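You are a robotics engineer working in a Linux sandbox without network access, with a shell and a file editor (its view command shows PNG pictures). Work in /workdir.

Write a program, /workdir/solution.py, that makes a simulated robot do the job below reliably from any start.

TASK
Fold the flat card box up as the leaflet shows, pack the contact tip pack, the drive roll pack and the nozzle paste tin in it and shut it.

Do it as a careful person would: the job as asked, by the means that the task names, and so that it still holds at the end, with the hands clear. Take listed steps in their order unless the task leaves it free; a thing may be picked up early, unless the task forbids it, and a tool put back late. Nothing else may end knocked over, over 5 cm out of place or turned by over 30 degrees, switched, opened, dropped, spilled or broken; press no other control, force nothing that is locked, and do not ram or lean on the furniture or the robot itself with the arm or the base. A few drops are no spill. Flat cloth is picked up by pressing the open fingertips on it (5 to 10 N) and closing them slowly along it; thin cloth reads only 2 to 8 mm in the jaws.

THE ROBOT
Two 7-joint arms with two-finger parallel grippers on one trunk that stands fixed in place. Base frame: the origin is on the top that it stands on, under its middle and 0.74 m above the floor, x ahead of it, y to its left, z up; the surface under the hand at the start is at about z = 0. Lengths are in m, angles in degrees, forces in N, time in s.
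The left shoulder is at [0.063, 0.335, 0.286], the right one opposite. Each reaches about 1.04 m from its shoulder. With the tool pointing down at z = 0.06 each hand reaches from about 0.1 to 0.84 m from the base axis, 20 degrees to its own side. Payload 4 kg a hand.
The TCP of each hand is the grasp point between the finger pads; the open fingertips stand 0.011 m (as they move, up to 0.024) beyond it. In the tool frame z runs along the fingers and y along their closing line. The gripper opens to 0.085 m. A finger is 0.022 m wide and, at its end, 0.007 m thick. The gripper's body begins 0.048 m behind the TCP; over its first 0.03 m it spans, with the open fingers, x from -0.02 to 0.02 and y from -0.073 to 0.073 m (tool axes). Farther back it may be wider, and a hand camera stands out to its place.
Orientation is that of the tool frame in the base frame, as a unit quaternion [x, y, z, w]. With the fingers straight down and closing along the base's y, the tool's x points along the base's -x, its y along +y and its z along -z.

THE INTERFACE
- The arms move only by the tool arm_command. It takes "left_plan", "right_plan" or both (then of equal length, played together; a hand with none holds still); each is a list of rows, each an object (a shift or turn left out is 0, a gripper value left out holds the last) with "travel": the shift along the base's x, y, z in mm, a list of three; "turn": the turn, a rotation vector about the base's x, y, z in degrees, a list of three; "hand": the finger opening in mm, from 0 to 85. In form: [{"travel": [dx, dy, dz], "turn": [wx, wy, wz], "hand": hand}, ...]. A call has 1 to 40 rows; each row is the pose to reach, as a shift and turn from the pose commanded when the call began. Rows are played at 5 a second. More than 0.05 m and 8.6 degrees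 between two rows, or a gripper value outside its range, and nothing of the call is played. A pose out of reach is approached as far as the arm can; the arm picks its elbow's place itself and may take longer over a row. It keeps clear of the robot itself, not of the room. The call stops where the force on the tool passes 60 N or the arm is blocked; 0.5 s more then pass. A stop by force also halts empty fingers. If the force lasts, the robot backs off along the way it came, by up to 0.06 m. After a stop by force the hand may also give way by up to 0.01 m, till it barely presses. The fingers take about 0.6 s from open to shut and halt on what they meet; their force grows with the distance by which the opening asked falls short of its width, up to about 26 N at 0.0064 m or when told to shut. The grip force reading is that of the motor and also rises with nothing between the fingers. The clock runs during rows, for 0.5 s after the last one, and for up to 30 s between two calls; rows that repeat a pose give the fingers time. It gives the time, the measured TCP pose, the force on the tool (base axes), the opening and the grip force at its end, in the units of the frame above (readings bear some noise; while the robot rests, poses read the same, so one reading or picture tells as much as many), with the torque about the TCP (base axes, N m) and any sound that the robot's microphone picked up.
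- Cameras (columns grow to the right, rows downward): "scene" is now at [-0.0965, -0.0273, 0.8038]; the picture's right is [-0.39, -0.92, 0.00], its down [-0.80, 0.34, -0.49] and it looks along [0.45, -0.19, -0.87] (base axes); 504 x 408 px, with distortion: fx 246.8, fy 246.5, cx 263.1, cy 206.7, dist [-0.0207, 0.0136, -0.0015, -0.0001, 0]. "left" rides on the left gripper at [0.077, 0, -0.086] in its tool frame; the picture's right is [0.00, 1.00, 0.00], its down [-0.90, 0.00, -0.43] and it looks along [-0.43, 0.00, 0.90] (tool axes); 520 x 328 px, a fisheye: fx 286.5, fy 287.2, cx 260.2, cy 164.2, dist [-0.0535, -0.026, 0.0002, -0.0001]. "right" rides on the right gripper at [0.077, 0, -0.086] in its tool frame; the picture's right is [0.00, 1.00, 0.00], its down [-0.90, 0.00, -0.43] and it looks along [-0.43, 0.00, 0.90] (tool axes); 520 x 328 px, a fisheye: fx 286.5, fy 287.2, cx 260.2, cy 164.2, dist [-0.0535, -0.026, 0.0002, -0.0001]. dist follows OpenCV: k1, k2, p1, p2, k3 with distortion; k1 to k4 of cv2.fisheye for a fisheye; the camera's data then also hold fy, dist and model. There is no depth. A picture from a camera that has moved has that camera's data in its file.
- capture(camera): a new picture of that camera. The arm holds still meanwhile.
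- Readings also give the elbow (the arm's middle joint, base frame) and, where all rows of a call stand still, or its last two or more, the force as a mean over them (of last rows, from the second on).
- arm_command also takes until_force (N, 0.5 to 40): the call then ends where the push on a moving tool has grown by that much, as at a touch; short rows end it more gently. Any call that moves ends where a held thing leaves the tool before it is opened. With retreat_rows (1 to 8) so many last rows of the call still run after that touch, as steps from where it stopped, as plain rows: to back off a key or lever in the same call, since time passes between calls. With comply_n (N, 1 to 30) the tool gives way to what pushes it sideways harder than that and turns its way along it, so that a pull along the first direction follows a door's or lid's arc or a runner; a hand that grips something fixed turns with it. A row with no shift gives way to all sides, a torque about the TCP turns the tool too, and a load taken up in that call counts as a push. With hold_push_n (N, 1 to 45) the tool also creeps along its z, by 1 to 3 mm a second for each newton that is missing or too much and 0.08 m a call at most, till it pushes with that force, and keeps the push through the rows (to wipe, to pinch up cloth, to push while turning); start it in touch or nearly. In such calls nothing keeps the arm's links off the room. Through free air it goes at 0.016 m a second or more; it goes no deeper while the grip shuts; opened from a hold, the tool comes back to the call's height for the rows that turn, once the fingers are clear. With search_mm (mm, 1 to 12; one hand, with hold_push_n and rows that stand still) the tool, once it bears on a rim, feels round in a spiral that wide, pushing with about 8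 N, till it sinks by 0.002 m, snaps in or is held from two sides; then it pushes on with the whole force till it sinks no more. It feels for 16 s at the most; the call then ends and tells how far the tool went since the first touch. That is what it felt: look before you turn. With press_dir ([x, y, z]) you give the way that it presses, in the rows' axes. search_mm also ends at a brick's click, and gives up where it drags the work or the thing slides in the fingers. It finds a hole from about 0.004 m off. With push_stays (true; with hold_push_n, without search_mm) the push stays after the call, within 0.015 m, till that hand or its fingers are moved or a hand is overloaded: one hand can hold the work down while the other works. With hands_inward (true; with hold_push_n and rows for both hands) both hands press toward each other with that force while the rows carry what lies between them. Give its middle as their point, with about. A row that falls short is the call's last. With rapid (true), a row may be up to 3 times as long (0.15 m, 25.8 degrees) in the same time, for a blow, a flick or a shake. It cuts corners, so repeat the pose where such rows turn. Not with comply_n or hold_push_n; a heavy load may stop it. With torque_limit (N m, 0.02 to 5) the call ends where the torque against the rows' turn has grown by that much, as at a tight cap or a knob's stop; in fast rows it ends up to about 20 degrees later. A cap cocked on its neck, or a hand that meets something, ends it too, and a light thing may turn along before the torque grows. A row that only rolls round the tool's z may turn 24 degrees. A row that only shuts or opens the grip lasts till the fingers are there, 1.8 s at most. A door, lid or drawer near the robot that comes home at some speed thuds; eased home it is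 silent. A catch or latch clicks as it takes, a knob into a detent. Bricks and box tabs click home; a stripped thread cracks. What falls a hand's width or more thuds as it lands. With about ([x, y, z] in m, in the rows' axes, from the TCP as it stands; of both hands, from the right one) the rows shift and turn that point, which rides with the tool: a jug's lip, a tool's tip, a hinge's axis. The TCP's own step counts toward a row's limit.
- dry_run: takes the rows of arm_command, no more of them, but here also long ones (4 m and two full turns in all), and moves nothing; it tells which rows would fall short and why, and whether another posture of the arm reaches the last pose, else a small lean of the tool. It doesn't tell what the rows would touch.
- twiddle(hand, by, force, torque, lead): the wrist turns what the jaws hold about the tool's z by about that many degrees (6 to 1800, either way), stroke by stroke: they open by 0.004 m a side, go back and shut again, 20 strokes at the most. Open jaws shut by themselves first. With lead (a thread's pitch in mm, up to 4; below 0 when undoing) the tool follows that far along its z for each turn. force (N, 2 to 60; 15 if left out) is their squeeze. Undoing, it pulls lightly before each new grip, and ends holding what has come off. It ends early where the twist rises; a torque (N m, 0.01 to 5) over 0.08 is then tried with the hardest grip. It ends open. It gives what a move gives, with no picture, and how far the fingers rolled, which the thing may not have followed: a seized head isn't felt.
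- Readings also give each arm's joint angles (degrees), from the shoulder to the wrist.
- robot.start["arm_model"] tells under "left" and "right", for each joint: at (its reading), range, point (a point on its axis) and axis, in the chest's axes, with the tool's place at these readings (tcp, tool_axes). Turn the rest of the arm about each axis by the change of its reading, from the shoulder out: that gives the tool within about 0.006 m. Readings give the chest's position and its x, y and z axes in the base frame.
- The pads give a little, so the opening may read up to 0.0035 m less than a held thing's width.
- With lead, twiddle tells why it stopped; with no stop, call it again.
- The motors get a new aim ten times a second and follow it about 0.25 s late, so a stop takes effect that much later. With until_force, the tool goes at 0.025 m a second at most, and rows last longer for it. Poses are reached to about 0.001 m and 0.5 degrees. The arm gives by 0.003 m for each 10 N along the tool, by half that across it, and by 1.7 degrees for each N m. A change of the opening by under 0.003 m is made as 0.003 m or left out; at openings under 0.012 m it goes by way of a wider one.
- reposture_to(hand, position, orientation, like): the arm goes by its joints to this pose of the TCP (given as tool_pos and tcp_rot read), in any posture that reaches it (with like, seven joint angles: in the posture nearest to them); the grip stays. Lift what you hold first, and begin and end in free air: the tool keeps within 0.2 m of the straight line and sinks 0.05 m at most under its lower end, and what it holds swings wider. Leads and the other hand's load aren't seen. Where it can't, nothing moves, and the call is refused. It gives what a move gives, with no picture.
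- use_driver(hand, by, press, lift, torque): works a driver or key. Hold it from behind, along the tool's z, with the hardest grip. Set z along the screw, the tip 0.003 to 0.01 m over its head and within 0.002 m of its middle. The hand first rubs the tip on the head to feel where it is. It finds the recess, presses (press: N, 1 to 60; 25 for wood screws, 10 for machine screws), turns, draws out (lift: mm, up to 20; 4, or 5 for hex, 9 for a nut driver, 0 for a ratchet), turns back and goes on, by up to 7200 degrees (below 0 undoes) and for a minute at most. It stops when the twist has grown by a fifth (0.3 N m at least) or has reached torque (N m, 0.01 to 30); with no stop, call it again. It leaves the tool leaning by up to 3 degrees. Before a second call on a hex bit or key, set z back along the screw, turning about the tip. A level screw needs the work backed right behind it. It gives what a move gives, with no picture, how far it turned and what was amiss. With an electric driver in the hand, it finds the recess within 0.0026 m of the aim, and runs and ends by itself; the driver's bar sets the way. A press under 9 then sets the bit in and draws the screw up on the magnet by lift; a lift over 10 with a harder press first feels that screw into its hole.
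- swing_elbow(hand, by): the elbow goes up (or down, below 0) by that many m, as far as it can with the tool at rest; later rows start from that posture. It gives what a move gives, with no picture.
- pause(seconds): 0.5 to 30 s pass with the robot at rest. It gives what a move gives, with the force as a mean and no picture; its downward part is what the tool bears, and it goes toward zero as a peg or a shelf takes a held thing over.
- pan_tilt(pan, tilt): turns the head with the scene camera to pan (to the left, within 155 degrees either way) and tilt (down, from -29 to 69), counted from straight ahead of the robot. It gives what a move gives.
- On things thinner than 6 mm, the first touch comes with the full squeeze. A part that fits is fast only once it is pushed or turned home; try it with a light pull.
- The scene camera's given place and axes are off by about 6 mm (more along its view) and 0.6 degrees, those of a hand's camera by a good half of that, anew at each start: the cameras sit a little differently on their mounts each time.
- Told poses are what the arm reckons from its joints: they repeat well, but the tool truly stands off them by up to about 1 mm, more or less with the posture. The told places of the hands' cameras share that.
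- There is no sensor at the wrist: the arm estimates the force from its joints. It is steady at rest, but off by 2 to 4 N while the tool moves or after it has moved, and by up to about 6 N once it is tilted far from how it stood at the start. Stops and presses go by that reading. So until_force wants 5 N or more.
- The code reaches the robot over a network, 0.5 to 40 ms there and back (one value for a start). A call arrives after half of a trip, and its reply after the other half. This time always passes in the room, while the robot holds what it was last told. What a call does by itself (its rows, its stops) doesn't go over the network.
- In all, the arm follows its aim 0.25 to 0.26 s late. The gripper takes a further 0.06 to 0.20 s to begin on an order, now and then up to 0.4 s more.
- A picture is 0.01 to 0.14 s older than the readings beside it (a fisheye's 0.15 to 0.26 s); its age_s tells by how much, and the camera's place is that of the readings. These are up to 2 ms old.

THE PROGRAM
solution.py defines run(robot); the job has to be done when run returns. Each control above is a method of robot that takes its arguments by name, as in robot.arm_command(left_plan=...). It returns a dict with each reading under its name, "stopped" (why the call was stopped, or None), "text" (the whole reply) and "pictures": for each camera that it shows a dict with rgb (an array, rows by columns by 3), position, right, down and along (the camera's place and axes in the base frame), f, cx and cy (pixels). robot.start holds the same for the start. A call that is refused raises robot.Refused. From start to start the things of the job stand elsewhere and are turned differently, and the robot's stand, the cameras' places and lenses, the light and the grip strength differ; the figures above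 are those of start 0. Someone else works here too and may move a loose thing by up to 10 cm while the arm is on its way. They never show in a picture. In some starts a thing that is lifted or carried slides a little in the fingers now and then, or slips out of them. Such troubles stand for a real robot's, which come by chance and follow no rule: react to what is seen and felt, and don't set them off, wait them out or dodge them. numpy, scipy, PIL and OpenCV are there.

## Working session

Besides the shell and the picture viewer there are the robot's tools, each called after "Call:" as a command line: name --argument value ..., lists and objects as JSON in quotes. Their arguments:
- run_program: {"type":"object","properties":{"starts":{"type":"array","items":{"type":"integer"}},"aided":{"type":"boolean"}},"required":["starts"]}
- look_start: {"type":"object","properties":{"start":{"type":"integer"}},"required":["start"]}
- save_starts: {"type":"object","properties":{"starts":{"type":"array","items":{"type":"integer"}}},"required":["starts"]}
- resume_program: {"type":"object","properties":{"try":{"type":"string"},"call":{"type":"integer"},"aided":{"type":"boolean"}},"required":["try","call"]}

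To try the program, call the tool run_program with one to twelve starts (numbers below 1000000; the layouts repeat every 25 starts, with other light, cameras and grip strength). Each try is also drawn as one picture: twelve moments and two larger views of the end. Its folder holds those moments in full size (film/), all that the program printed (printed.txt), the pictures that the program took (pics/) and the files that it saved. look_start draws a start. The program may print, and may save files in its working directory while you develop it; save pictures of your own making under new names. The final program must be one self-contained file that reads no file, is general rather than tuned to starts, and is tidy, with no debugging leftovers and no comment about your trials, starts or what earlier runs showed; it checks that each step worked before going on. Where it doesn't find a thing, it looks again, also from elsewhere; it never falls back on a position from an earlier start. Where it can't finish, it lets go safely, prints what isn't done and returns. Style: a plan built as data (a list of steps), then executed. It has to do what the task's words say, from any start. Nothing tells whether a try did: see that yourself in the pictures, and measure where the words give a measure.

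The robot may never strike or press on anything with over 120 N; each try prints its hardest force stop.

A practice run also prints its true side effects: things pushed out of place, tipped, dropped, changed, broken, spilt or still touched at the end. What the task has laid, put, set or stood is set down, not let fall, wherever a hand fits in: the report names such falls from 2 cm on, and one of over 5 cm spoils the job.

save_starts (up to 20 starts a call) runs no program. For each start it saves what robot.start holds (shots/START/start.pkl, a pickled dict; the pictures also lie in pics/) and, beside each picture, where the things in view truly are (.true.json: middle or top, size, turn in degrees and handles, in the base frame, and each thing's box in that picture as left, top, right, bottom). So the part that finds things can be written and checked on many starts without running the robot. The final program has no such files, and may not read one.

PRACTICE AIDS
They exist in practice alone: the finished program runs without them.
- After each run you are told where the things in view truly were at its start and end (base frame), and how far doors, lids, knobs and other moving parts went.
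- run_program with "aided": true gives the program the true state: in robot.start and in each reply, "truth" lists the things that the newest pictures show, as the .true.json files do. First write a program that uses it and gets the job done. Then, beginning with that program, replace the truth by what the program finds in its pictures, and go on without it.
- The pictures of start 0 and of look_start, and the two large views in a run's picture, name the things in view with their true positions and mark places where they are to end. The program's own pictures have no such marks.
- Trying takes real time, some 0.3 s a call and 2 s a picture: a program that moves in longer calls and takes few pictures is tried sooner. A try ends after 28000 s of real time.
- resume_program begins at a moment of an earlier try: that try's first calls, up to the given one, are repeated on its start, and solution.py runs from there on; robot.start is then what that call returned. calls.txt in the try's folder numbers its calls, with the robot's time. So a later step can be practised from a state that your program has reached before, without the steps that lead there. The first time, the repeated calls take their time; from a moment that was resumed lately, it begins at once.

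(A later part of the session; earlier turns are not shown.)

Call:
run_program --starts '[6,7,13,10,20,14,17,24]' --aided true

```text
start 6: the program ran to its end; ended at 831 s after 521 calls; force stops 0; side effects: none; picture: runs/071_start6/film.png
truly, at the start (base frame, m): flat card box middle [0.294, -0.431, 0.002], turned 17.0 degrees; contact tip pack middle [0.444, -0.634, 0.009], turned -123.0 degrees; flat card box inside top [0.294, -0.43, 0.003], turned 17.0 degrees; drive roll pack middle [0.516, -0.5, 0.009], turned -87.0 degrees; nozzle paste tin middle [0.558, -0.682, 0.01], turned -128.0 degrees; leaflet middle [0.455, -0.09, 0.133], turned -63.0 degrees; flat card box inner wall middle [0.342, -0.587, 0.002], turned to -0.0 degrees (shut 90.0, open 0.0); flat card box wall top middle [0.333, -0.559, 0.002], turned to -0.0 degrees (shut 90.0, open 0.0); flat card box right front ear middle [0.432, -0.496, 0.002], turned to -0.0 degrees (shut 90.0, open 0.0); flat card box front wall middle [0.325, -0.53, 0.002], turned to -0.0 degrees (shut 90.0, open 0.0); flat card box left front ear middle [0.216, -0.563, 0.002], turned to -0.0 degrees (shut 90.0, open 0.0); flat card box right side middle [0.402, -0.398, 0.002], turned to -0.0 degrees (shut 90.0, open 0.0); flat card box right lid wing middle [0.332, -0.206, 0.002], turned to 0.0 degrees (shut 90.0, open 0.0); flat card box left side middle [0.186, -0.465, 0.002], turned to -0.0 degrees (shut 90.0, open 0.0); flat card box right back ear middle [0.372, -0.3, 0.002], turned to 0.0 degrees (shut 90.0, open 0.0); flat card box back wall middle [0.264, -0.333, 0.002], turned to -0.0 degrees (shut 90.0, open 0.0)
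truly, at the end (base frame, m): flat card box middle [0.248, -0.229, 0.002], turned -175.0 degrees; contact tip pack middle [0.444, -0.634, 0.009], turned -123.0 degrees; flat card box inside top [0.248, -0.231, 0.003], turned -175.0 degrees; drive roll pack middle [0.516, -0.5, 0.009], turned -87.0 degrees; nozzle paste tin middle [0.558, -0.682, 0.01], turned -128.0 degrees; flat card box inner wall middle [0.24, -0.144, 0.059], turned to 75.4 degrees (shut 90.0, open 0.0); flat card box wall top middle [0.238, -0.12, 0.047], turned to 32.3 degrees (shut 90.0, open 0.0); leaflet middle [0.455, -0.09, 0.133], turned -63.0 degrees; flat card box front wall middle [0.24, -0.137, 0.023], turned to 52.2 degrees (shut 90.0, open 0.0); flat card box lid flap middle [0.275, -0.523, 0.002], turned to 0.0 degrees (shut 90.0, open 0.0); flat card box right front ear middle [0.185, -0.161, 0.027], turned to 89.4 degrees (shut 90.0, open 0.0); flat card box left side middle [0.333, -0.221, 0.028], turned to 91.6 degrees (shut 90.0, open 0.0); flat card box right side middle [0.163, -0.237, 0.028], turned to 91.6 degrees (shut 90.0, open 0.0); flat card box right lid wing middle [0.165, -0.442, 0.002], turned to 0.0 degrees (shut 90.0, open 0.0); flat card box left back ear middle [0.311, -0.296, 0.027], turned to 92.6 degrees (shut 90.0, open 0.0); flat card box right back ear middle [0.198, -0.306, 0.027], turned to 91.9 degrees (shut 90.0, open 0.0)
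truly, parts that move: flat card box inner wall turns from 90 (shut) to 0 (open) degrees: -0 at the start, -0 to 133 on the way, 75.4 at the end; flat card box wall top turns from 90 (shut) to 0 (open) degrees: -0 at the start, -0 to 60 on the way, 32.3 at the end; flat card box right front ear turns from 90 (shut) to 0 (open) degrees: -0 at the start, -72.4 to 172 on the way, 89.4 at the end; flat card box front wall turns from 90 (shut) to 0 (open) degrees: -0 at the start, -0.1 to 90.7 on the way, 52.2 at the end; flat card box left front ear turns from 90 (shut) to 0 (open) degrees: -0 at the start, -71.4 to 172 on the way, 89.4 at the end; flat card box right side turns from 90 (shut) to 0 (open) degrees: -0 at the start, -0 to 159.1 on the way, 91.6 at the end; flat card box right lid wing turns from 90 (shut) to 0 (open) degrees: 0 at the start, 0 to 0.1 on the way, 0 at the end; flat card box left side turns from 90 (shut) to 0 (open) degrees: -0 at the start, -0 to 158.8 on the way, 91.6 at the end
Setback: it did not work out to roll the front wall over the ears and lock it
Setback: it did not work out to roll the front wall over the ears and lock it
Setback: it did not work out to roll the front wall over the ears and lock it
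Setback: it did not work out to roll the front wall over the ears and lock it
Setback: it did not work out to roll the front wall over the ears and lock it
Setback: it did not work out to roll the front wall over the ears and lock it
Setback: it did not work out to roll the front wall over the ears and lock it
Not done: roll the front wall over the ears and lock it

start 7: the program ran to its end; ended at 698 s after 456 calls; force stops 0; side effects: none; picture: runs/071_start7/film.png
truly, at the start (base frame, m): flat card box middle [0.283, -0.417, 0.002], turned 28.0 degrees; contact tip pack middle [0.497, -0.547, 0.009], turned -136.0 degrees; flat card box inside top [0.282, -0.416, 0.003], turned 28.0 degrees; drive roll pack middle [0.608, -0.633, 0.009], turned 99.0 degrees; nozzle paste tin middle [0.424, -0.653, 0.01], turned -11.0 degrees; flat card box inner wall middle [0.359, -0.561, 0.002], turned to -0.0 degrees (shut 90.0, open 0.0); leaflet middle [0.538, -0.102, 0.133], turned -32.0 degrees; flat card box wall top middle [0.345, -0.535, 0.002], turned to -0.0 degrees (shut 90.0, open 0.0); flat card box front wall middle [0.331, -0.509, 0.002], turned to -0.0 degrees (shut 90.0, open 0.0); flat card box right front ear middle [0.431, -0.455, 0.002], turned to -0.0 degrees (shut 90.0, open 0.0); flat card box left front ear middle [0.231, -0.561, 0.002], turned to -0.0 degrees (shut 90.0, open 0.0); flat card box right side middle [0.382, -0.364, 0.002], turned to -0.0 degrees (shut 90.0, open 0.0); flat card box left side middle [0.183, -0.471, 0.002], turned to -0.0 degrees (shut 90.0, open 0.0); flat card box back wall middle [0.234, -0.326, 0.002], turned to -0.0 degrees (shut 90.0, open 0.0); flat card box right back ear middle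 [0.334, -0.274, 0.002], turned to 0.0 degrees (shut 90.0, open 0.0)
truly, at the end (base frame, m): flat card box middle [0.313, -0.412, 0.002], turned 136.0 degrees; contact tip pack middle [0.497, -0.547, 0.009], turned -136.0 degrees; flat card box inside top [0.311, -0.414, 0.003], turned 136.0 degrees; drive roll pack middle [0.608, -0.633, 0.009], turned 99.0 degrees; nozzle paste tin middle [0.424, -0.653, 0.01], turned -11.0 degrees; flat card box left side middle [0.374, -0.472, 0.028], turned to 91.6 degrees (shut 90.0, open 0.0); flat card box left back ear middle [0.302, -0.503, 0.027], turned to 92.2 degrees (shut 90.0, open 0.0); flat card box left lid wing middle [0.242, -0.63, 0.001], turned to 0.0 degrees (shut 90.0, open 0.0); flat card box left front ear middle [0.404, -0.399, 0.027], turned to 89.3 degrees (shut 90.0, open 0.0); flat card box back wall middle [0.24, -0.486, 0.002], turned to 0.3 degrees (shut 90.0, open 0.0); flat card box inner wall middle [0.372, -0.351, 0.06], turned to 73.6 degrees (shut 90.0, open 0.0); flat card box lid middle [0.172, -0.556, 0.001], turned to -0.5 degrees (shut 90.0, open 0.0); flat card box right back ear middle [0.222, -0.424, 0.027], turned to 92.4 degrees (shut 90.0, open 0.0); flat card box front wall middle [0.378, -0.346, 0.023], turned to 52.2 degrees (shut 90.0, open 0.0); flat card box right side middle [0.251, -0.352, 0.028], turned to 91.6 degrees (shut 90.0, open 0.0); flat card box right front ear middle [0.324, -0.32, 0.027], turned to 89.3 degrees (shut 90.0, open 0.0)
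truly, parts that move: flat card box inner wall turns from 90 (shut) to 0 (open) degrees: -0 at the start, -0 to 136.3 on the way, 73.6 at the end; flat card box wall top turns from 90 (shut) to 0 (open) degrees: -0 at the start, -0 to 59 on the way, 32.6 at the end; flat card box front wall turns from 90 (shut) to 0 (open) degrees: -0 at the start, -0.1 to 90.7 on the way, 52.2 at the end; flat card box right front ear turns from 90 (shut) to 0 (open) degrees: -0 at the start, -71.4 to 172 on the way, 89.3 at the end; flat card box left front ear turns from 90 (shut) to 0 (open) degrees: -0 at the start, -72.6 to 172 on the way, 89.3 at the end; flat card box right side turns from 90 (shut) to 0 (open) degrees: -0 at the start, -0 to 158.8 on the way, 91.6 at the end; flat card box left side turns from 90 (shut) to 0 (open) degrees: -0 at the start, -0 to 159.2 on the way, 91.6 at the end; flat card box back wall turns from 90 (shut) to 0 (open) degrees: -0 at the start, -0.3 to 0.4 on the way, 0.3 at the end
Setback: it did not work out to roll the front wall over the ears and lock it
Setback: it did not work out to roll the front wall over the ears and lock it
Setback: it did not work out to roll the front wall over the ears and lock it
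Setback: it did not work out to roll the front wall over the ears and lock it
Setback: it did not work out to roll the front wall over the ears and lock it
Setback: it did not work out to roll the front wall over the ears and lock it
Setback: it did not work out to roll the front wall over the ears and lock it
Not done: roll the front wall over the ears and lock it

start 13: the program ran to its end; ended at 1196 s after 773 calls; force stops 0; side effects: none; picture: runs/071_start13/film.png
truly, at the start (base frame, m): flat card box middle [0.085, -0.167, 0.002], turned -177.0 degrees; contact tip pack middle [0.155, 0.272, 0.009], turned 142.0 degrees; flat card box inside top [0.085, -0.168, 0.003], turned -177.0 degrees; drive roll pack middle [0.246, 0.243, 0.009], turned -83.0 degrees; nozzle paste tin middle [0.131, 0.107, 0.01], turned -119.0 degrees; flat card box left front ear middle [0.193, -0.059, 0.002], turned to -0.0 degrees (shut 90.0, open 0.0); flat card box left side middle [0.198, -0.161, 0.002], turned to -0.0 degrees (shut 90.0, open 0.0); flat card box inner wall middle [0.077, -0.004, 0.002], turned to -0.0 degrees (shut 90.0, open 0.0); flat card box wall top middle [0.078, -0.034, 0.002], turned to -0.0 degrees (shut 90.0, open 0.0); flat card box front wall middle [0.08, -0.063, 0.002], turned to -0.0 degrees (shut 90.0, open 0.0); flat card box left back ear middle [0.203, -0.263, 0.002], turned to 0.0 degrees (shut 90.0, open 0.0)
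truly, at the end (base frame, m): flat card box left lid wing middle [0.304, -0.425, 0.037], turned to 92.6 degrees (shut 90.0, open 0.0); flat card box left side middle [0.31, -0.424, 0.028], turned to 90.5 degrees (shut 90.0, open 0.0); flat card box lid middle [0.227, -0.399, 0.057], turned to 90.7 degrees (shut 90.0, open 0.0); flat card box wall top middle [0.257, -0.324, 0.055], turned to 82.2 degrees (shut 90.0, open 0.0); flat card box lid flap middle [0.254, -0.332, 0.037], turned to 88.8 degrees (shut 90.0, open 0.0); flat card box inner wall middle [0.256, -0.328, 0.029], turned to 96.9 degrees (shut 90.0, open 0.0); flat card box front wall middle [0.258, -0.321, 0.028], turned to 89.5 degrees (shut 90.0, open 0.0); flat card box back wall middle [0.201, -0.465, 0.028], turned to 87.6 degrees (shut 90.0, open 0.0); flat card box right side middle [0.15, -0.361, 0.028], turned to 90.2 degrees (shut 90.0, open 0.0)
truly, parts that move: flat card box left front ear turns from 90 (shut) to 0 (open) degrees: -0 at the start, -71.2 to 172 on the way, 89.6 at the end; flat card box left side turns from 90 (shut) to 0 (open) degrees: -0 at the start, -0 to 158.8 on the way, 90.5 at the end; flat card box inner wall turns from 90 (shut) to 0 (open) degrees: -0 at the start, -0 to 107.1 on the way, 96.9 at the end; flat card box wall top turns from 90 (shut) to 0 (open) degrees: -0 at the start, -0 to 98 on the way, 82.2 at the end; flat card box front wall turns from 90 (shut) to 0 (open) degrees: -0 at the start, -0.2 to 90.1 on the way, 89.5 at the end; flat card box left back ear turns from 90 (shut) to 0 (open) degrees: 0 at the start, -71.2 to 172.1 on the way, 90.6 at the end; flat card box left lid wing turns from 90 (shut) to 0 (open) degrees: 0 at the start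, 0 to 157.8 on the way, 92.6 at the end; flat card box lid flap turns from 90 (shut) to 0 (open) degrees: 0 at the start, -21.5 to 121.5 on the way, 88.8 at the end
Setback: the box is not where it was
Setback: it did not work out to fold the lid's right wing
Setback: the box is not where it was
Setback: it did not work out to fold the lid's right wing
Setback: the arm stopped in row 3 (left hand): the held thing left the tool; the commanded pose is now the measured one
Setback: it did not work out to pack the nozzle paste tin

start 10: the program ran to its end; ended at 459 s after 235 calls; force stops 0; side effects: none; picture: runs/071_start10/film.png
truly, at the start (base frame, m): flat card box middle [0.27, -0.39, 0.002], turned 70.0 degrees; contact tip pack middle [0.36, -0.639, 0.009], turned 122.0 degrees; flat card box inside top [0.269, -0.389, 0.003], turned 70.0 degrees; drive roll pack middle [0.469, -0.545, 0.009], turned -60.0 degrees; nozzle paste tin middle [0.459, -0.68, 0.01], turned -27.0 degrees; leaflet middle [0.546, -0.211, 0.133], turned -66.0 degrees; flat card box left front ear middle [0.328, -0.531, 0.002], turned to -0.0 degrees (shut 90.0, open 0.0); flat card box inner wall middle [0.423, -0.445, 0.002], turned to -0.0 degrees (shut 90.0, open 0.0); flat card box wall top middle [0.395, -0.435, 0.002], turned to -0.0 degrees (shut 90.0, open 0.0); flat card box front wall middle [0.367, -0.425, 0.002], turned to -0.0 degrees (shut 90.0, open 0.0); flat card box left side middle [0.232, -0.496, 0.002], turned to -0.0 degrees (shut 90.0, open 0.0); flat card box right front ear middle [0.405, -0.318, 0.002], turned to -0.0 degrees (shut 90.0, open 0.0); flat card box right side middle [0.309, -0.283, 0.002], turned to -0.0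 degrees (shut 90.0, open 0.0); flat card box right back ear middle [0.212, -0.249, 0.002], turned to 0.0 degrees (shut 90.0, open 0.0)
truly, at the end (base frame, m): flat card box middle [0.252, -0.129, 0.002], turned 25.0 degrees; contact tip pack middle [0.36, -0.639, 0.009], turned 122.0 degrees; flat card box inside top [0.251, -0.127, 0.003], turned 25.0 degrees; drive roll pack middle [0.469, -0.545, 0.009], turned -60.0 degrees; nozzle paste tin middle [0.459, -0.68, 0.01], turned -27.0 degrees; leaflet middle [0.546, -0.211, 0.133], turned -66.0 degrees; flat card box right front ear middle [0.334, -0.169, 0.028], turned to 92.5 degrees (shut 90.0, open 0.0); flat card box right back ear middle [0.305, 0.003, 0.028], turned to -37.0 degrees (shut 90.0, open 0.0); flat card box left front ear middle [0.232, -0.218, 0.027], turned to 91.9 degrees (shut 90.0, open 0.0); flat card box right side middle [0.33, -0.092, 0.028], turned to 90.0 degrees (shut 90.0, open 0.0); flat card box right lid wing middle [0.258, 0.1, 0.002], turned to 0.0 degrees (shut 90.0, open 0.0); flat card box wall top middle [0.309, -0.249, 0.002], turned to -0.0 degrees (shut 90.0, open 0.0); flat card box front wall middle [0.296, -0.222, 0.002], turned to 0.1 degrees (shut 90.0, open 0.0); flat card box inner wall middle [0.321, -0.276, 0.002], turned to -0.0 degrees (shut 90.0, open 0.0); flat card box left side middle [0.174, -0.165, 0.028], turned to 91.4 degrees (shut 90.0, open 0.0); flat card box lid middle [0.166, 0.054, 0.002], turned to -0.0 degrees (shut 90.0, open 0.0)
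truly, parts that move: flat card box left front ear turns from 90 (shut) to 0 (open) degrees: -0 at the start, -72 to 172.1 on the way, 91.9 at the end; flat card box inner wall turns from 90 (shut) to 0 (open) degrees: -0 at the start, -0 to -0 on the way, -0 at the end; flat card box wall top turns from 90 (shut) to 0 (open) degrees: -0 at the start, -0 to -0 on the way, -0 at the end; flat card box front wall turns from 90 (shut) to 0 (open) degrees: -0 at the start, -0 to 0.1 on the way, 0.1 at the end; flat card box left side turns from 90 (shut) to 0 (open) degrees: -0 at the start, -0 to 159 on the way, 91.4 at the end; flat card box right front ear turns from 90 (shut) to 0 (open) degrees: -0 at the start, -70.1 to 172.1 on the way, 92.5 at the end; flat card box right side turns from 90 (shut) to 0 (open) degrees: -0 at the start, -0 to 158.4 on the way, 90 at the end; flat card box right back ear turns from 90 (shut) to 0 (open) degrees: 0 at the start, -70.1 to 0.1 on the way, -37 at the end
Setback: the left arm has no way to a resting place
Setback: the left arm has no way to a resting place
Setback: the left arm has no way to a resting place
Setback: the left arm has no way to a resting place
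Setback: the left arm has no way to a resting place
Setback: the left arm has no way to a resting place
Setback: the left arm has no way to a resting place
Setback: the left arm has no way to a resting place
Setback: the left arm has no way to a resting place
Setback: the left arm has no way to a resting place
Setback: the left arm has no way to a resting place
Setback: the left arm has no way to a resting place
Setback: the left arm has no way to a resting place
Not done: fold the right back ear in

start 20: the program ran to its end; ended at 1022 s after 682 calls; force stops 0; side effects: none; picture: runs/071_start20/film.png
truly, at the start (base frame, m): flat card box middle [0.15, 0.168, 0.002], turned 171.0 degrees; contact tip pack middle [0.253, 0.497, 0.009], turned 29.0 degrees; flat card box inside top [0.149, 0.166, 0.003], turned 171.0 degrees; drive roll pack middle [0.145, 0.636, 0.009], turned -132.0 degrees; nozzle paste tin middle [0.168, 0.452, 0.01], turned 74.0 degrees; flat card box left back ear middle [0.245, 0.049, 0.002], turned to 0.0 degrees (shut 90.0, open 0.0); flat card box left lid wing middle [0.219, -0.05, 0.002], turned to 0.0 degrees (shut 90.0, open 0.0); flat card box left side middle [0.262, 0.15, 0.002], turned to -0.0 degrees (shut 90.0, open 0.0); flat card box back wall middle [0.134, 0.066, 0.002], turned to -0.0 degrees (shut 90.0, open 0.0); flat card box lid middle [0.119, -0.031, 0.002], turned to 0.0 degrees (shut 90.0, open 0.0); flat card box left front ear middle [0.277, 0.252, 0.002], turned to -0.0 degrees (shut 90.0, open 0.0); flat card box lid flap middle [0.104, -0.123, 0.002], turned to 0.0 degrees (shut 90.0, open 0.0); flat card box front wall middle [0.166, 0.27, 0.002], turned to -0.0 degrees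 (shut 90.0, open 0.0)
truly, at the end (base frame, m): flat card box wall top middle [0.233, 0.02, 0.055], turned to 80.5 degrees (shut 90.0, open 0.0); flat card box front wall middle [0.233, 0.017, 0.028], turned to 89.5 degrees (shut 90.0, open 0.0); flat card box lid flap middle [0.233, 0.028, 0.037], turned to 88.7 degrees (shut 90.0, open 0.0); flat card box right lid wing middle [0.318, 0.093, 0.036], turned to 91.0 degrees (shut 90.0, open 0.0); flat card box lid middle [0.237, 0.101, 0.057], turned to 90.8 degrees (shut 90.0, open 0.0); flat card box right side middle [0.323, 0.089, 0.028], turned to 89.8 degrees (shut 90.0, open 0.0); flat card box left side middle [0.15, 0.098, 0.028], turned to 90.8 degrees (shut 90.0, open 0.0); flat card box right back ear middle [0.297, 0.164, 0.028], turned to 90.1 degrees (shut 90.0, open 0.0); flat card box back wall middle [0.24, 0.171, 0.028], turned to 87.5 degrees (shut 90.0, open 0.0)
truly, parts that move: flat card box left back ear turns from 90 (shut) to 0 (open) degrees: 0 at the start, -72.9 to 172 on the way, 90.3 at the end; flat card box left lid wing turns from 90 (shut) to 0 (open) degrees: 0 at the start, 0 to 156.9 on the way, 92.1 at the end; flat card box left side turns from 90 (shut) to 0 (open) degrees: -0 at the start, -0 to 159.3 on the way, 90.8 at the end; flat card box back wall turns from 90 (shut) to 0 (open) degrees: -0 at the start, -0.5 to 90.5 on the way, 87.5 at the end; flat card box lid turns from 90 (shut) to 0 (open) degrees: 0 at the start, -0.3 to 90.8 on the way, 90.8 at the end; flat card box left front ear turns from 90 (shut) to 0 (open) degrees: -0 at the start, -72.9 to 172 on the way, 89.6 at the end; flat card box lid flap turns from 90 (shut) to 0 (open) degrees: 0 at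 the start, -21.5 to 117.5 on the way, 88.7 at the end; flat card box front wall turns from 90 (shut) to 0 (open) degrees: -0 at the start, -0.1 to 90.4 on the way, 89.5 at the end
Setback: the drive roll pack is not where it was
Setback: it did not work out to pack the drive roll pack

start 14: the program ran to its end; ended at 691 s after 463 calls; force stops 0; side effects: none; picture: runs/071_start14/film.png
truly, at the start (base frame, m): flat card box middle [0.301, -0.362, 0.002], turned 66.0 degrees; contact tip pack middle [0.337, -0.615, 0.009], turned 99.0 degrees; flat card box inside top [0.299, -0.362, 0.003], turned 66.0 degrees; drive roll pack middle [0.418, -0.551, 0.009], turned 99.0 degrees; nozzle paste tin middle [0.485, -0.642, 0.01], turned -180.0 degrees; leaflet middle [0.561, -0.154, 0.133], turned -33.0 degrees; flat card box left front ear middle [0.349, -0.507, 0.002], turned to -0.0 degrees (shut 90.0, open 0.0); flat card box inner wall middle [0.45, -0.428, 0.002], turned to -0.0 degrees (shut 90.0, open 0.0); flat card box wall top middle [0.423, -0.416, 0.002], turned to -0.0 degrees (shut 90.0, open 0.0); flat card box front wall middle [0.396, -0.404, 0.002], turned to -0.0 degrees (shut 90.0, open 0.0); flat card box left side middle [0.255, -0.466, 0.002], turned to -0.0 degrees (shut 90.0, open 0.0); flat card box right front ear middle [0.44, -0.3, 0.002], turned to -0.0 degrees (shut 90.0, open 0.0); flat card box right side middle [0.347, -0.259, 0.002], turned to -0.0 degrees (shut 90.0, open 0.0); flat card box left back ear middle [0.162, -0.425, 0.002], turned to 0.0 degrees (shut 90.0, open 0.0)
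truly, at the end (base frame, m): flat card box middle [0.283, -0.404, 0.002], turned 119.0 degrees; contact tip pack middle [0.337, -0.615, 0.009], turned 99.0 degrees; flat card box inside top [0.282, -0.405, 0.003], turned 119.0 degrees; drive roll pack middle [0.418, -0.551, 0.009], turned 99.0 degrees; nozzle paste tin middle [0.485, -0.642, 0.01], turned -180.0 degrees; flat card box left side middle [0.325, -0.478, 0.028], turned to 91.6 degrees (shut 90.0, open 0.0); flat card box left back ear middle [0.248, -0.488, 0.027], turned to 92.0 degrees (shut 90.0, open 0.0); flat card box left front ear middle [0.375, -0.417, 0.027], turned to 89.3 degrees (shut 90.0, open 0.0); flat card box inner wall middle [0.358, -0.362, 0.06], turned to 73.5 degrees (shut 90.0, open 0.0); flat card box wall top middle [0.379, -0.35, 0.047], turned to 32.9 degrees (shut 90.0, open 0.0); flat card box front wall middle [0.364, -0.358, 0.023], turned to 52.2 degrees (shut 90.0, open 0.0); flat card box left lid wing middle [0.155, -0.593, 0.001], turned to 0.0 degrees (shut 90.0, open 0.0); flat card box back wall middle [0.193, -0.454, 0.002], turned to 0.3 degrees (shut 90.0, open 0.0); flat card box right back ear middle [0.193, -0.39, 0.027], turned to 91.9 degrees (shut 90.0, open 0.0); flat card box right side middle [0.241, -0.329, 0.028], turned to 91.6 degrees (shut 90.0, open 0.0); flat card box lid middle [0.108, -0.503, 0.002], turned to -0.5 degrees (shut 90.0, open 0.0)
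truly, parts that move: flat card box left front ear turns from 90 (shut) to 0 (open) degrees: -0 at the start, -72.1 to 172 on the way, 89.3 at the end; flat card box inner wall turns from 90 (shut) to 0 (open) degrees: -0 at the start, -0 to 134.3 on the way, 73.5 at the end; flat card box wall top turns from 90 (shut) to 0 (open) degrees: -0 at the start, -0 to 59.3 on the way, 32.9 at the end; flat card box front wall turns from 90 (shut) to 0 (open) degrees: -0 at the start, -0.1 to 90.6 on the way, 52.2 at the end; flat card box left side turns from 90 (shut) to 0 (open) degrees: -0 at the start, -0 to 159 on the way, 91.6 at the end; flat card box right front ear turns from 90 (shut) to 0 (open) degrees: -0 at the start, -75.7 to 172 on the way, 89.3 at the end; flat card box right side turns from 90 (shut) to 0 (open) degrees: -0 at the start, -0 to 160.1 on the way, 91.6 at the end; flat card box left back ear turns from 90 (shut) to 0 (open) degrees: 0 at the start, -72.1 to 172 on the way, 92 at the end
Setback: it did not work out to roll the front wall over the ears and lock it
Setback: it did not work out to roll the front wall over the ears and lock it
Setback: it did not work out to roll the front wall over the ears and lock it
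Setback: it did not work out to roll the front wall over the ears and lock it
Setback: it did not work out to roll the front wall over the ears and lock it
Setback: it did not work out to roll the front wall over the ears and lock it
Setback: it did not work out to roll the front wall over the ears and lock it
Not done: roll the front wall over the ears and lock it

start 17: the program ran to its end; ended at 1316 s after 872 calls; force stops 0; side effects: none; picture: runs/071_start17/film.png
truly, at the start (base frame, m): flat card box middle [0.172, -0.17, 0.002], turned 162.0 degrees; contact tip pack middle [0.203, 0.308, 0.009], turned 42.0 degrees; flat card box inside top [0.171, -0.171, 0.003], turned 162.0 degrees; drive roll pack middle [0.208, 0.163, 0.009], turned -157.0 degrees; nozzle paste tin middle [0.037, 0.095, 0.01], turned -129.0 degrees; flat card box left front ear middle [0.311, -0.108, 0.002], turned to -0.0 degrees (shut 90.0, open 0.0); flat card box inner wall middle [0.223, -0.015, 0.002], turned to -0.0 degrees (shut 90.0, open 0.0); flat card box wall top middle [0.214, -0.043, 0.002], turned to -0.0 degrees (shut 90.0, open 0.0); flat card box front wall middle [0.204, -0.072, 0.002], turned to -0.0 degrees (shut 90.0, open 0.0); flat card box left side middle [0.279, -0.206, 0.002], turned to -0.0 degrees (shut 90.0, open 0.0); flat card box right front ear middle [0.097, -0.037, 0.002], turned to -0.0 degrees (shut 90.0, open 0.0)
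truly, at the end (base frame, m): flat card box back wall middle [0.236, -0.108, 0.028], turned to 87.7 degrees (shut 90.0, open 0.0); flat card box right lid wing middle [0.316, -0.182, 0.034], turned to 92.2 degrees (shut 90.0, open 0.0); flat card box right side middle [0.321, -0.186, 0.028], turned to 90.4 degrees (shut 90.0, open 0.0); flat card box lid middle [0.235, -0.178, 0.054], turned to 92.4 degrees (shut 90.0, open 0.0); flat card box wall top middle [0.234, -0.259, 0.055], turned to 82.0 degrees (shut 90.0, open 0.0); flat card box left lid wing middle [0.154, -0.18, 0.034], turned to 92.9 degrees (shut 90.0, open 0.0); flat card box front wall middle [0.234, -0.262, 0.028], turned to 89.5 degrees (shut 90.0, open 0.0); flat card box lid flap middle [0.234, -0.25, 0.032], turned to 87.3 degrees (shut 90.0, open 0.0); flat card box inner wall middle [0.234, -0.255, 0.029], turned to 97.2 degrees (shut 90.0, open 0.0); flat card box left side middle [0.148, -0.184, 0.028], turned to 90.0 degrees (shut 90.0, open 0.0)
truly, parts that move: flat card box left front ear turns from 90 (shut) to 0 (open) degrees: -0 at the start, -72.5 to 172 on the way, 89.6 at the end; flat card box inner wall turns from 90 (shut) to 0 (open) degrees: -0 at the start, -0 to 110.8 on the way, 97.2 at the end; flat card box wall top turns from 90 (shut) to 0 (open) degrees: -0 at the start, -0 to 95.5 on the way, 82 at the end; flat card box front wall turns from 90 (shut) to 0 (open) degrees: -0 at the start, -0.2 to 90 on the way, 89.5 at the end; flat card box left side turns from 90 (shut) to 0 (open) degrees: -0 at the start, -0 to 159.2 on the way, 90 at the end; flat card box right front ear turns from 90 (shut) to 0 (open) degrees: -0 at the start, -72.6 to 172 on the way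, 89.6 at the end; flat card box left lid wing turns from 90 (shut) to 0 (open) degrees: 0 at the start, 0 to 158 on the way, 92.9 at the end; flat card box left back ear turns from 90 (shut) to 0 (open) degrees: 0 at the start, -72.5 to 172 on the way, 90.1 at the end
Setback: the box is not where it was
Setback: it did not work out to fold the lid's right wing
Setback: the box is not where it was
Setback: it did not work out to fold the lid's right wing
Setback: the box is not where it was
Setback: it did not work out to fold the lid's left wing

start 24: the program ran to its end; ended at 1070 s after 702 calls; force stops 0; side effects: none; picture: runs/071_start24/film.png
truly, at the start (base frame, m): flat card box middle [0.255, -0.331, 0.002], turned 54.0 degrees; contact tip pack middle [0.461, -0.638, 0.009], turned -64.0 degrees; flat card box inside top [0.254, -0.33, 0.003], turned 54.0 degrees; drive roll pack middle [0.421, -0.558, 0.009], turned -140.0 degrees; nozzle paste tin middle [0.551, -0.564, 0.01], turned 108.0 degrees; flat card box inner wall middle [0.387, -0.427, 0.002], turned to -0.0 degrees (shut 90.0, open 0.0); leaflet middle [0.45, -0.132, 0.133], turned -49.0 degrees; flat card box wall top middle [0.363, -0.41, 0.002], turned to -0.0 degrees (shut 90.0, open 0.0); flat card box front wall middle [0.339, -0.392, 0.002], turned to -0.0 degrees (shut 90.0, open 0.0); flat card box left front ear middle [0.272, -0.483, 0.002], turned to -0.0 degrees (shut 90.0, open 0.0); flat card box right front ear middle [0.405, -0.3, 0.002], turned to -0.0 degrees (shut 90.0, open 0.0); flat card box left side middle [0.189, -0.423, 0.002], turned to -0.0 degrees (shut 90.0, open 0.0); flat card box right back ear middle [0.239, -0.18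, 0.002], turned to 0.0 degrees (shut 90.0, open 0.0); flat card box right side middle [0.322, -0.24, 0.002], turned to -0.0 degrees (shut 90.0, open 0.0); flat card box right lid wing middle [0.15, -0.129, 0.002], turned to 0.0 degrees (shut 90.0, open 0.0); flat card box back wall middle [0.172, -0.271, 0.002], turned to -0.0 degrees (shut 90.0, open 0.0)
truly, at the end (base frame, m): flat card box middle [0.328, -0.362, 0.002], turned 152.0 degrees; leaflet middle [0.45, -0.132, 0.133], turned -49.0 degrees; flat card box back wall middle [0.291, -0.431, 0.028], turned to 87.7 degrees (shut 90.0, open 0.0); flat card box left side middle [0.404, -0.403, 0.028], turned to 90.1 degrees (shut 90.0, open 0.0); flat card box lid middle [0.324, -0.369, 0.056], turned to 91.5 degrees (shut 90.0, open 0.0); flat card box right lid wing middle [0.255, -0.328, 0.035], turned to 94.2 degrees (shut 90.0, open 0.0); flat card box right side middle [0.251, -0.322, 0.028], turned to 89.9 degrees (shut 90.0, open 0.0)
truly, parts that move: flat card box inner wall turns from 90 (shut) to 0 (open) degrees: -0 at the start, -0 to 107.5 on the way, 97.3 at the end; flat card box wall top turns from 90 (shut) to 0 (open) degrees: -0 at the start, -0 to 97.8 on the way, 81.9 at the end; flat card box front wall turns from 90 (shut) to 0 (open) degrees: -0 at the start, -0.1 to 90.4 on the way, 89.5 at the end; flat card box left front ear turns from 90 (shut) to 0 (open) degrees: -0 at the start, -72.8 to 172.1 on the way, 89.6 at the end; flat card box right front ear turns from 90 (shut) to 0 (open) degrees: -0 at the start, -70.4 to 172.1 on the way, 89.6 at the end; flat card box left side turns from 90 (shut) to 0 (open) degrees: -0 at the start, -0 to 159.3 on the way, 90.1 at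 the end; flat card box right back ear turns from 90 (shut) to 0 (open) degrees: 0 at the start, -70.4 to 172 on the way, 90.8 at the end; flat card box right side turns from 90 (shut) to 0 (open) degrees: -0 at the start, -0 to 158.5 on the way, 89.9 at the end
Setback: the box is not where it was
Setback: it did not work out to fold the lid's right wing
```

```bash
cd /workdir
for s in 6 7 14 13 17 20 24; do echo "== $s"; grep -n -A14 "choice roll the front" runs/071_start$s/log.txt | head -16 | cut -c1-230; done
```

```text
== 6
48:choice roll the front wall over the ears and lock it 0.51 left [  15. -202.    3.] [-0.2  0.  -1. ] hold [ 0.  45.   7.5] [-0.  -0.6 -0.8]
49-  look 28 t474 1x1 m0.97 sd0.8 err [0.1 0.5] 0.2
50-   tip up 0 off -2.4 table -0.1 top force 9.8
51-  look 29 t491 1x1 m0.92 sd1.1 err [-0.1  0.3] -0.8 front 0(-0) c65 top 0(10)! c30 inner 35(24)! c29
52-  peek wall up Lside=91 Rside=87 front=36 inner=46 top=25 [ 1.8  2.9 -0.6] [-5.9 -2.7 36. ]
53-   ! 507.6 stopped in row 27 (left hand): the held thing left the tool; the commanded pose is now the measured one
54-  peek rolled Lside=91 Rside=87 front=90 inner=126 top=31 [0.  1.4 2.6] [-3.9  0.5  3. ]
55-   lock 7 9.3 [-0.5  6.8 15.3] 
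56-   lock 5 9.3 [0.9 2.7 0.2] 
57-   lock 8 9.3 [0.  3.5 0.5] 
58-  look 30 t526 1x1 m0.93 sd1.0 err [-0.   0.5] -0.2 front 51(52) c64 top 39(32) c57 inner 63(72)! c27
59-Setback: it did not work out to roll the front wall over the ears and lock it
60-slide right 0.91 [  88. -110.] 45 pinch
61-  look 31 t537 1x1 m0.97 sd1.2 err [-0.3  0.3] -0.3 top 39(32) inner 64(72)!
62-  look 32 t548 1x1 m0.97 sd1.2 err [-0.7  0.4] -0.4 top 40(31)! inner 63(72)!
63:choice roll the front wall over the ears and lock it 0.75 left [   0. -202.    3.] [ 0.  0. -1.] hold [ 0.  45.   7.5] [-0.  -0.6 -0.8]
== 7
44:choice roll the front wall over the ears and lock it 0.73 left [   0. -202.    3.] [-0.4  0.  -0.9] hold [ 0.  25.   7.8] [ 0.3 -0.3 -0.9]
45-  look 25 t422 1x1 m0.98 sd0.8 err [-0.   0.6] -0.2
46-   tip up 0 off -2.7 table -0.1 top force 8.5
47-  look 26 t439 1x1 m0.93 sd1.1 err [ 0.5 -0.1] -0.3 front 0(-0) c54 top 0(7) c32 inner 37(29) c28
48-  peek wall up Lside=91 Rside=91 front=35 inner=54 top=19 [-0.4  3.1  0.6] [-2.2 -0.2 33.8]
49-  peek rolled Lside=91 Rside=91 front=90 inner=136 top=20 [-1.7 -2.5  3.1] [-2.2 -0.1 33.7]
50-   lock 7 9.9 [-4.3  8.3 15.9] 
51-   lock 5 9.1 [-7.1  7.1  4.6] 
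52-   lock 8 9.9 [-3.6  4.2 10.9] 
53-  look 27 t471 1x1 m0.98 sd1.0 err [ 0.4 -0.3] -0.1 front 51(52) c58 top 39(29)! c42 inner 64(74)! c38
54-Setback: it did not work out to roll the front wall over the ears and lock it
55:choice roll the front wall over the ears and lock it 0.73 left [   0. -202.    3.] [-0.4  0.  -0.9] hold [ 0.  25.   7.8] [ 0.3 -0.3 -0.9]
56-  look 28 t477 1x1 m0.98 sd1.0 err [ 0.7 -0.2] -0.2 top 38(29)! inner 64(74)!
57-  peek wall up Lside=92 Rside=92 front=52 inner=74 top=29 [-1.  -0.7  0.2] [-2.2  1.5 34.3]
58-  peek rolled Lside=92 Rside=92 front=90 inner=117 top=42 [-1.6 -0.7  3.5] [-2.3  1.4 34.4]
59-   lock 7 9.9 [-3.5  6.3 13.4] 
== 14
45:choice roll the front wall over the ears and lock it 0.67 left [  15. -202.    3.] [-0.2  0.  -1. ] hold [ 0.  25.   7.8] [ 0.3 -0.3 -0.9]
46-  look 26 t418 1x1 m0.98 sd0.8 err [0.4 0.7] -0.6
47-   tip up 0 off -2.9 table 0.3 top force 8.5
48-  look 27 t435 1x1 m0.96 sd1.0 err [1.  0.3] -0.3 front 1(-0) c61 top 0(9)! c33 inner 36(26)! c28
49-  peek wall up Lside=92 Rside=91 front=35 inner=50 top=23 [ 3.3 -0.4 -0.1] [-1.7 -0.8 35.4]
50-  peek rolled Lside=92 Rside=91 front=90 inner=134 top=24 [-0.1 -0.9  5.3] [-1.7 -0.7 35.4]
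51-   lock 7 10.3 [-2.9  3.3 14.4] 
52-   lock 5 9.1 [-3.5  3.1  8.6] 
53-   lock 8 9.9 [-2.8  2.6  9.9] 
54-  look 28 t466 1x1 m0.98 sd0.9 err [ 0.8 -0.5] -0.3 front 51(52) c74 top 36(28)! c42 inner 66(73) c48 Lfear 95(89)
55-Setback: it did not work out to roll the front wall over the ears and lock it
56:choice roll the front wall over the ears and lock it 0.67 left [  15. -202.    3.] [-0.2  0.  -1. ] hold [ 0.  25.   7.8] [ 0.3 -0.3 -0.9]
57-  look 29 t472 1x1 m0.98 sd0.9 err [ 0.8 -0.8] -0.3 top 36(28) inner 66(73) Lfear 95(89)
58-  peek wall up Lside=92 Rside=91 front=52 inner=73 top=28 [-0.4 -0.9  0. ] [-0.4 -0.6 34.8]
59-  peek rolled Lside=92 Rside=91 front=90 inner=122 top=39 [ 1.2 -1.9  2.8] [-0.4 -0.6 35. ]
60-   lock 7 9.1 [-2.7  0.2  7.7] 
== 13
55:choice roll the front wall over the ears and lock it 0.56 left [  15. -202.    3.] [-0.2  0.  -1. ] hold [ 0.  25.   7.8] [ 0.3 -0.3 -0.9]
56-  look 31 t484 1x1 m0.97 sd0.8 err [0.3 0.4] 0.4
57-   tip up 0 off -2.5 table -0.1 top force 11.1
58-  look 32 t499 1x1 m0.96 sd1.1 err [-0.9 -0.6] -0.5 front 1(-0) c35 top 0(29)! c31 inner 37(5)! c29
59-  peek wall up Lside=90 Rside=87 front=31 inner=13 top=60 [1.3 2.1 0.3] [ 0.7 -1.6 35.2]
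60-  peek rolled Lside=91 Rside=91 front=90 inner=60 top=98 [ 1.8 -3.   4.8] [ 1.1 -0.8 35.7]
61-   ! 518.1 heard: click, click
62-   lock 7 9.6 [1.4 0.5 9.4]  click, click
63-  look 33 t522 1x1 m0.97 sd1.0 err [-0.8 -0.4] -0.4 front 90(90) c150 top 89(81) c6 inner 100(98) c5
64-Done: roll the front wall over the ears and lock it 522.5 cpu 34
65-choice bend the lid's flap up as a handle 0.74 right [  0. 332.   3.] [ 0.4  0.  -0.9] hold [  0.  170.    7.8] [ 0.   0.4 -0.9]
66-  look 34 t544 1x1 m0.98 sd0.9 err [-0.8 -1.1] -0.6
67-   tip up 0 off -2.1 table 0.1 top force 8.2
68-  look 35 t561 1x1 m0.90 sd1.2 err [-0.  -0.9] -0.5 flap 33(32) c34
69-   overfold [-2.4 -5.   0.1] [ 0.6 -0.  -0.1]
== 17
65:choice roll the front wall over the ears and lock it 0.55 left [   0. -202.    3.] [-0.2  0.  -1. ] hold [ 0.  25.   7.8] [ 0.3 -0.3 -0.9]
66-  look 38 t552 1x1 m0.97 sd0.8 err [-0.1  0.1] 0.1
67-   tip up 0 off -2.7 table -0.0 top force 14.3
68-  look 39 t568 1x1 m0.93 sd1.1 err [ 0.  -0.5] 0.2 front 0(-0) c25 top 0(28)! c20 inner 35(4)! c26
69-  peek wall up Lside=90 Rside=91 front=35 inner=13 top=55 [-0.7  3.3  3.1] [ 1.6 -1.7 35.5]
70-   ! 583.6 stopped in row 27 (left hand): the held thing left the tool; the commanded pose is now the measured one
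71-  peek rolled Lside=90 Rside=91 front=89 inner=65 top=96 [ 0.3 -1.   2.1] [0.2 0.3 3.9]
72-   ! 588.0 heard: click, click
73-   lock 7 9.7 [-1.2  2.  12.6]  click, click
74-  look 40 t593 1x1 m0.97 sd1.0 err [ 0.2 -0.9] 0.2 front 90(90) c173 top 85(81) c13 inner 104(98) c13
75-Done: roll the front wall over the ears and lock it 592.6 cpu 42
76-choice bend the lid's flap up as a handle 0.74 right [  0. 332.   3.] [ 0.4  0.  -0.9] hold [  0.  170.    7.8] [ 0.   0.4 -0.9]
77-  look 41 t615 1x1 m0.97 sd0.9 err [ 0.5 -0.7] -0.2
78-   tip up 0 off -2.1 table -0.0 top force 7.7
79-  look 42 t631 1x4 m0.88 sd1.2 err [ 1.1 -0.6] -0.1 flap 33(32) c38
== 20
53:choice roll the front wall over the ears and lock it 0.72 right [ -15. -202.    3.] [-0.4  0.  -0.9] hold [ 0.  45.   7.5] [-0.  -0.6 -0.8]
54-  look 31 t463 1x1 m0.97 sd0.8 err [-0.5 -0.1] -0.3
55-   tip up 0 off -2.3 table -0.2 top force 2.0
56-  look 32 t480 1x1 m0.95 sd1.1 err [ 0.2 -0.5] -0.3 front 3(-0) c65 top 0(32)! c37 inner 36(4)! c31
57-  peek wall up Lside=91 Rside=90 front=29 inner=11 top=64 [-1.7  3.8 35.2] [ 0.1 -4.1 -1.2]
58-  peek rolled Lside=91 Rside=91 front=89 inner=57 top=96 [-1.2  3.3 34.9] [-1.3  0.2  0.2]
59-   ! 498.7 heard: click, click
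60-   lock 7 9.7 [-0.2 -0.4 14. ]  click, click
61-  look 33 t503 1x1 m0.97 sd1.0 err [ 0.  -0.1] -0.2 front 90(90) c196 top 78(80) c4 inner 101(99) c12
62-Done: roll the front wall over the ears and lock it 503.3 cpu 32
63-choice bend the lid's flap up as a handle 0.65 left [-25. 332.   3.] [-0.2  0.  -1. ] hold [-25.  170.   10.1] [-0.5  0.5 -0.8]
64-  look 34 t522 1x1 m0.97 sd0.9 err [0.6 0.2] -0.1
65-   tip up 0 off -2.4 table -0.4 top force 8.2
66-  look 35 t538 1x1 m0.97 sd0.9 err [ 0.7 -0.1] -0.1 flap 30(31) c39
67-   overfold [-2.   2.9  1.5] [ 0.9 -0.1  0.1]
== 24
57:choice roll the front wall over the ears and lock it 0.78 left [ -15. -202.    3.] [ 0.2  0.  -1. ] hold [ 0.  45.   7.5] [-0.  -0.6 -0.8]
58-  look 33 t514 1x1 m0.98 sd0.8 err [-1.2  0.1] 0.2
59-   tip up 0 off -3.1 table -0.2 top force 5.6
60-  look 34 t531 1x1 m0.97 sd0.9 err [0.2 0.1] 0.1 front 3(-0) c65 top 0(29)! c51 inner 33(6)! c46
61-  peek wall up Lside=90 Rside=91 front=32 inner=14 top=58 [-1.6  1.   0.1] [ 0.5 -1.4 35.2]
62-  peek rolled Lside=90 Rside=91 front=90 inner=60 top=98 [ 3.2 -3.7  5.2] [ 0.4 -1.  35.1]
63-   ! 549.4 heard: click, click
64-   lock 7 9.7 [0.2 2.2 8.7]  click, click
65-  look 35 t554 1x1 m0.96 sd0.9 err [-0.2  0. ] 0.2 front 87(90) c232 top 86(82) c11 inner 99(97) c26 Lfear 95(90)
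66-Done: roll the front wall over the ears and lock it 554.0 cpu 52
67-choice bend the lid's flap up as a handle 0.82 right [  0. 332.   3.] [ 0.2  0.  -1. ] hold [  0.  170.    7.8] [ 0.   0.4 -0.9]
68-  look 36 t567 1x1 m0.98 sd0.9 err [-0.4 -0.4] 0.1
69-   tip up 0 off -2.4 table -0.2 top force 9.8
70-  look 37 t583 1x1 m0.93 sd1.0 err [-0.7 -0.6] 0.0 flap 33(32) c36
71-   overfold [ 2.5 -2.1  1.9] [ 0.7 -0.2  0.1]
```

```bash
cd /workdir
awk '$0 ~ /capture/' runs/071_start7/calls.txt | awk '{print}' | grep -E " 4(3[0-9]|4[0-9])\.[0-9]" | head; head -3 runs/071_start7/calls.txt | cut -c1-200; grep -E " (49[0-9]|50[0-2])\.[0-9]" runs/071_start13/calls.txt | cut -c1-100; cat dev/e.py | head -40; cat src/a_geometry.py | sed -n 1,139p
```

```text
262 439.0 s capture
263 439.1 s capture
264 439.2 s capture
267 446.8 s capture
268 446.8 s capture
1 2.1 s pan_tilt
2 3.2 s pause
3 3.2 s capture
300 490.8 s arm_command
301 491.5 s arm_command
302 495.6 s arm_command
303 497.1 s arm_command
304 498.2 s arm_command
305 499.2 s pause
306 499.2 s capture
307 499.3 s capture
308 499.3 s capture
309 501.8 s arm_command
_find=Stations.find
def find(s,jobs,later,least):
    out=[]
    for st in (s,Stations(replace(s.scene,items={}),s.grips,s.shape[2]>1)):
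        r=_find(st,jobs,later,least); out.append(r)
        if r:
            g=r[-1].detail['goal']; n=np.argmin(np.abs(st.frames-g).sum((1,2)))
            tr=min((norm(apply(g,card_points(st.scene.angles))[card_points(st.scene.angles)[:,2]>CARD][:,None]-TRUNK_BALLS[:,:3])-TRUNK_BALLS[:,3]).min(initial=999),999)
            out.append(f"{len(r)} eff {st.effort[n]:.0f} at {g[:2,3].round()} {yaw_of(g):.0f} pr {sum(st.prospect(j,np.array([n]))[0] for j in jobs):.1f}+{sum(st.prospect(j,np.array([n]))[0] for j in later):.1f} tr {tr:.0f}")
        else: out.append('none')
    print('FIND',out[1],' || ',out[3]); return out[0]
Stations.find=find
_mp=make_plan
def make_plan(): return _mp()[:4]
"""Fold a flat mailer box, pack three spares in it and shut it.

Lengths are in mm and angles in degrees. A pose is a 4x4 matrix; that of a hand has its origin
at the tip of the shut fingers. The box frame lies under the middle of the box's floor, with y
toward the lid.
"""
import re
from contextlib import suppress
from dataclasses import dataclass, field, replace
from functools import cached_property
from itertools import compress, product

import cv2
import numpy as np
from scipy import linalg, ndimage, optimize
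from scipy.spatial.transform import Rotation

X, Y, Z = np.eye(3)
HANDS = ("left", "right")
OTHER = {"left": "right", "right": "left"}


class Trouble(Exception):
    """A step did not go as it should."""


class OutOfReach(Trouble):
    """The robot would not go all the way."""


# ---------------------------------------------------------------- geometry

def vec(*values):
    return np.array(values, float)


def norm(v):
    return np.sqrt(np.einsum("...i,...i", v, v))


def unit(v):
    return v / norm(v)[..., None]


def cos_sin(angle):
    return np.cos(np.radians(angle)), np.sin(np.radians(angle))


def turn(axis, angle):
    return cv2.Rodrigues(unit(axis) * np.radians(angle))[0]


def pose(place, axes=np.eye(3)):
    result = np.eye(4)
    result[:3, :3], result[:3, 3] = axes, place
    return result


def flat_pose(x, y, yaw):
    return pose([x, y, 0], turn(Z, yaw))


def yaw_of(frame):
    return np.degrees(np.arctan2(frame[1, 0], frame[0, 0]))


def wrap(angle):
    return (angle + 180) % 360 - 180


def apply(frame, points):
    return points @ frame[:3, :3].T + frame[:3, 3]


def unapply(frame, points):
    return (points - frame[:3, 3]) @ frame[:3, :3]


def about(point, axis, angle):
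    rotation = turn(axis, angle)
    return pose(point - rotation @ point, rotation)


def shifted(frame, shift):
    return pose(shift) @ frame


def upright(camera_side, toward=X, lean=0):
    """Axes of a hand that points down, with its wrist leaning `toward` a level direction."""
    return turn(np.cross(Z, toward), lean) @ np.column_stack([camera_side, np.cross(-Z, camera_side), -Z])


def between(first, last, share):
    spin = Rotation.from_matrix(last[:3, :3] @ first[:3, :3].T).as_rotvec()
    return pose(first[:3, 3] + share * (last[:3, 3] - first[:3, 3]),
                Rotation.from_rotvec(share * spin).as_matrix() @ first[:3, :3])


def apart(first, last):
    """Distance and angle between two poses."""
    cosine = (np.trace(last[:3, :3] @ first[:3, :3].T) - 1) / 2
    return np.linalg.norm(last[:3, 3] - first[:3, 3]), np.degrees(np.arccos(np.clip(cosine, -1, 1)))


def placed(frames, points):
    """The points [m, 3] in each of the frames [n, 4, 4]."""
    return points @ np.swapaxes(frames[:, :3, :3], 1, 2) + frames[:, None, :3, 3]


def grid_frames(origin, xs, ys, yaws):
    """The origin, shifted and turned about itself in all combinations."""
    x, y, yaw = np.meshgrid(xs, ys, np.radians(yaws), indexing="ij")
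    frames = np.tile(np.eye(4), x.shape + (1, 1))
    frames[..., :3, :3], frames[..., 0, 3], frames[..., 1, 3] = spin_matrix(yaw, 0, 1), x, y
    return origin @ frames


def spin_matrix(angle, i, j):
    """Rotations from one axis toward another, by angles in radians."""
    result = np.zeros(np.shape(angle) + (3, 3))
    result[..., 3 - i - j, 3 - i - j] = 1
    result[..., i, i] = result[..., j, j] = np.cos(angle)
    result[..., j, i] = np.sin(angle)
    result[..., i, j] = -np.sin(angle)
    return result


def block_distance(points, frame, half):
    beyond = np.abs(unapply(frame, points)) - half
    largest = np.maximum(np.maximum(beyond[..., 0], beyond[..., 1]), beyond[..., 2])
    return norm(np.maximum(beyond, 0)) + np.minimum(largest, 0)


def rod_distance(points, start, end, radius):
    along, offset = end - start, points - start
    share = np.clip(offset @ along / (along @ along), 0, 1)
    return norm(offset - share[..., None] * along) - radius
```

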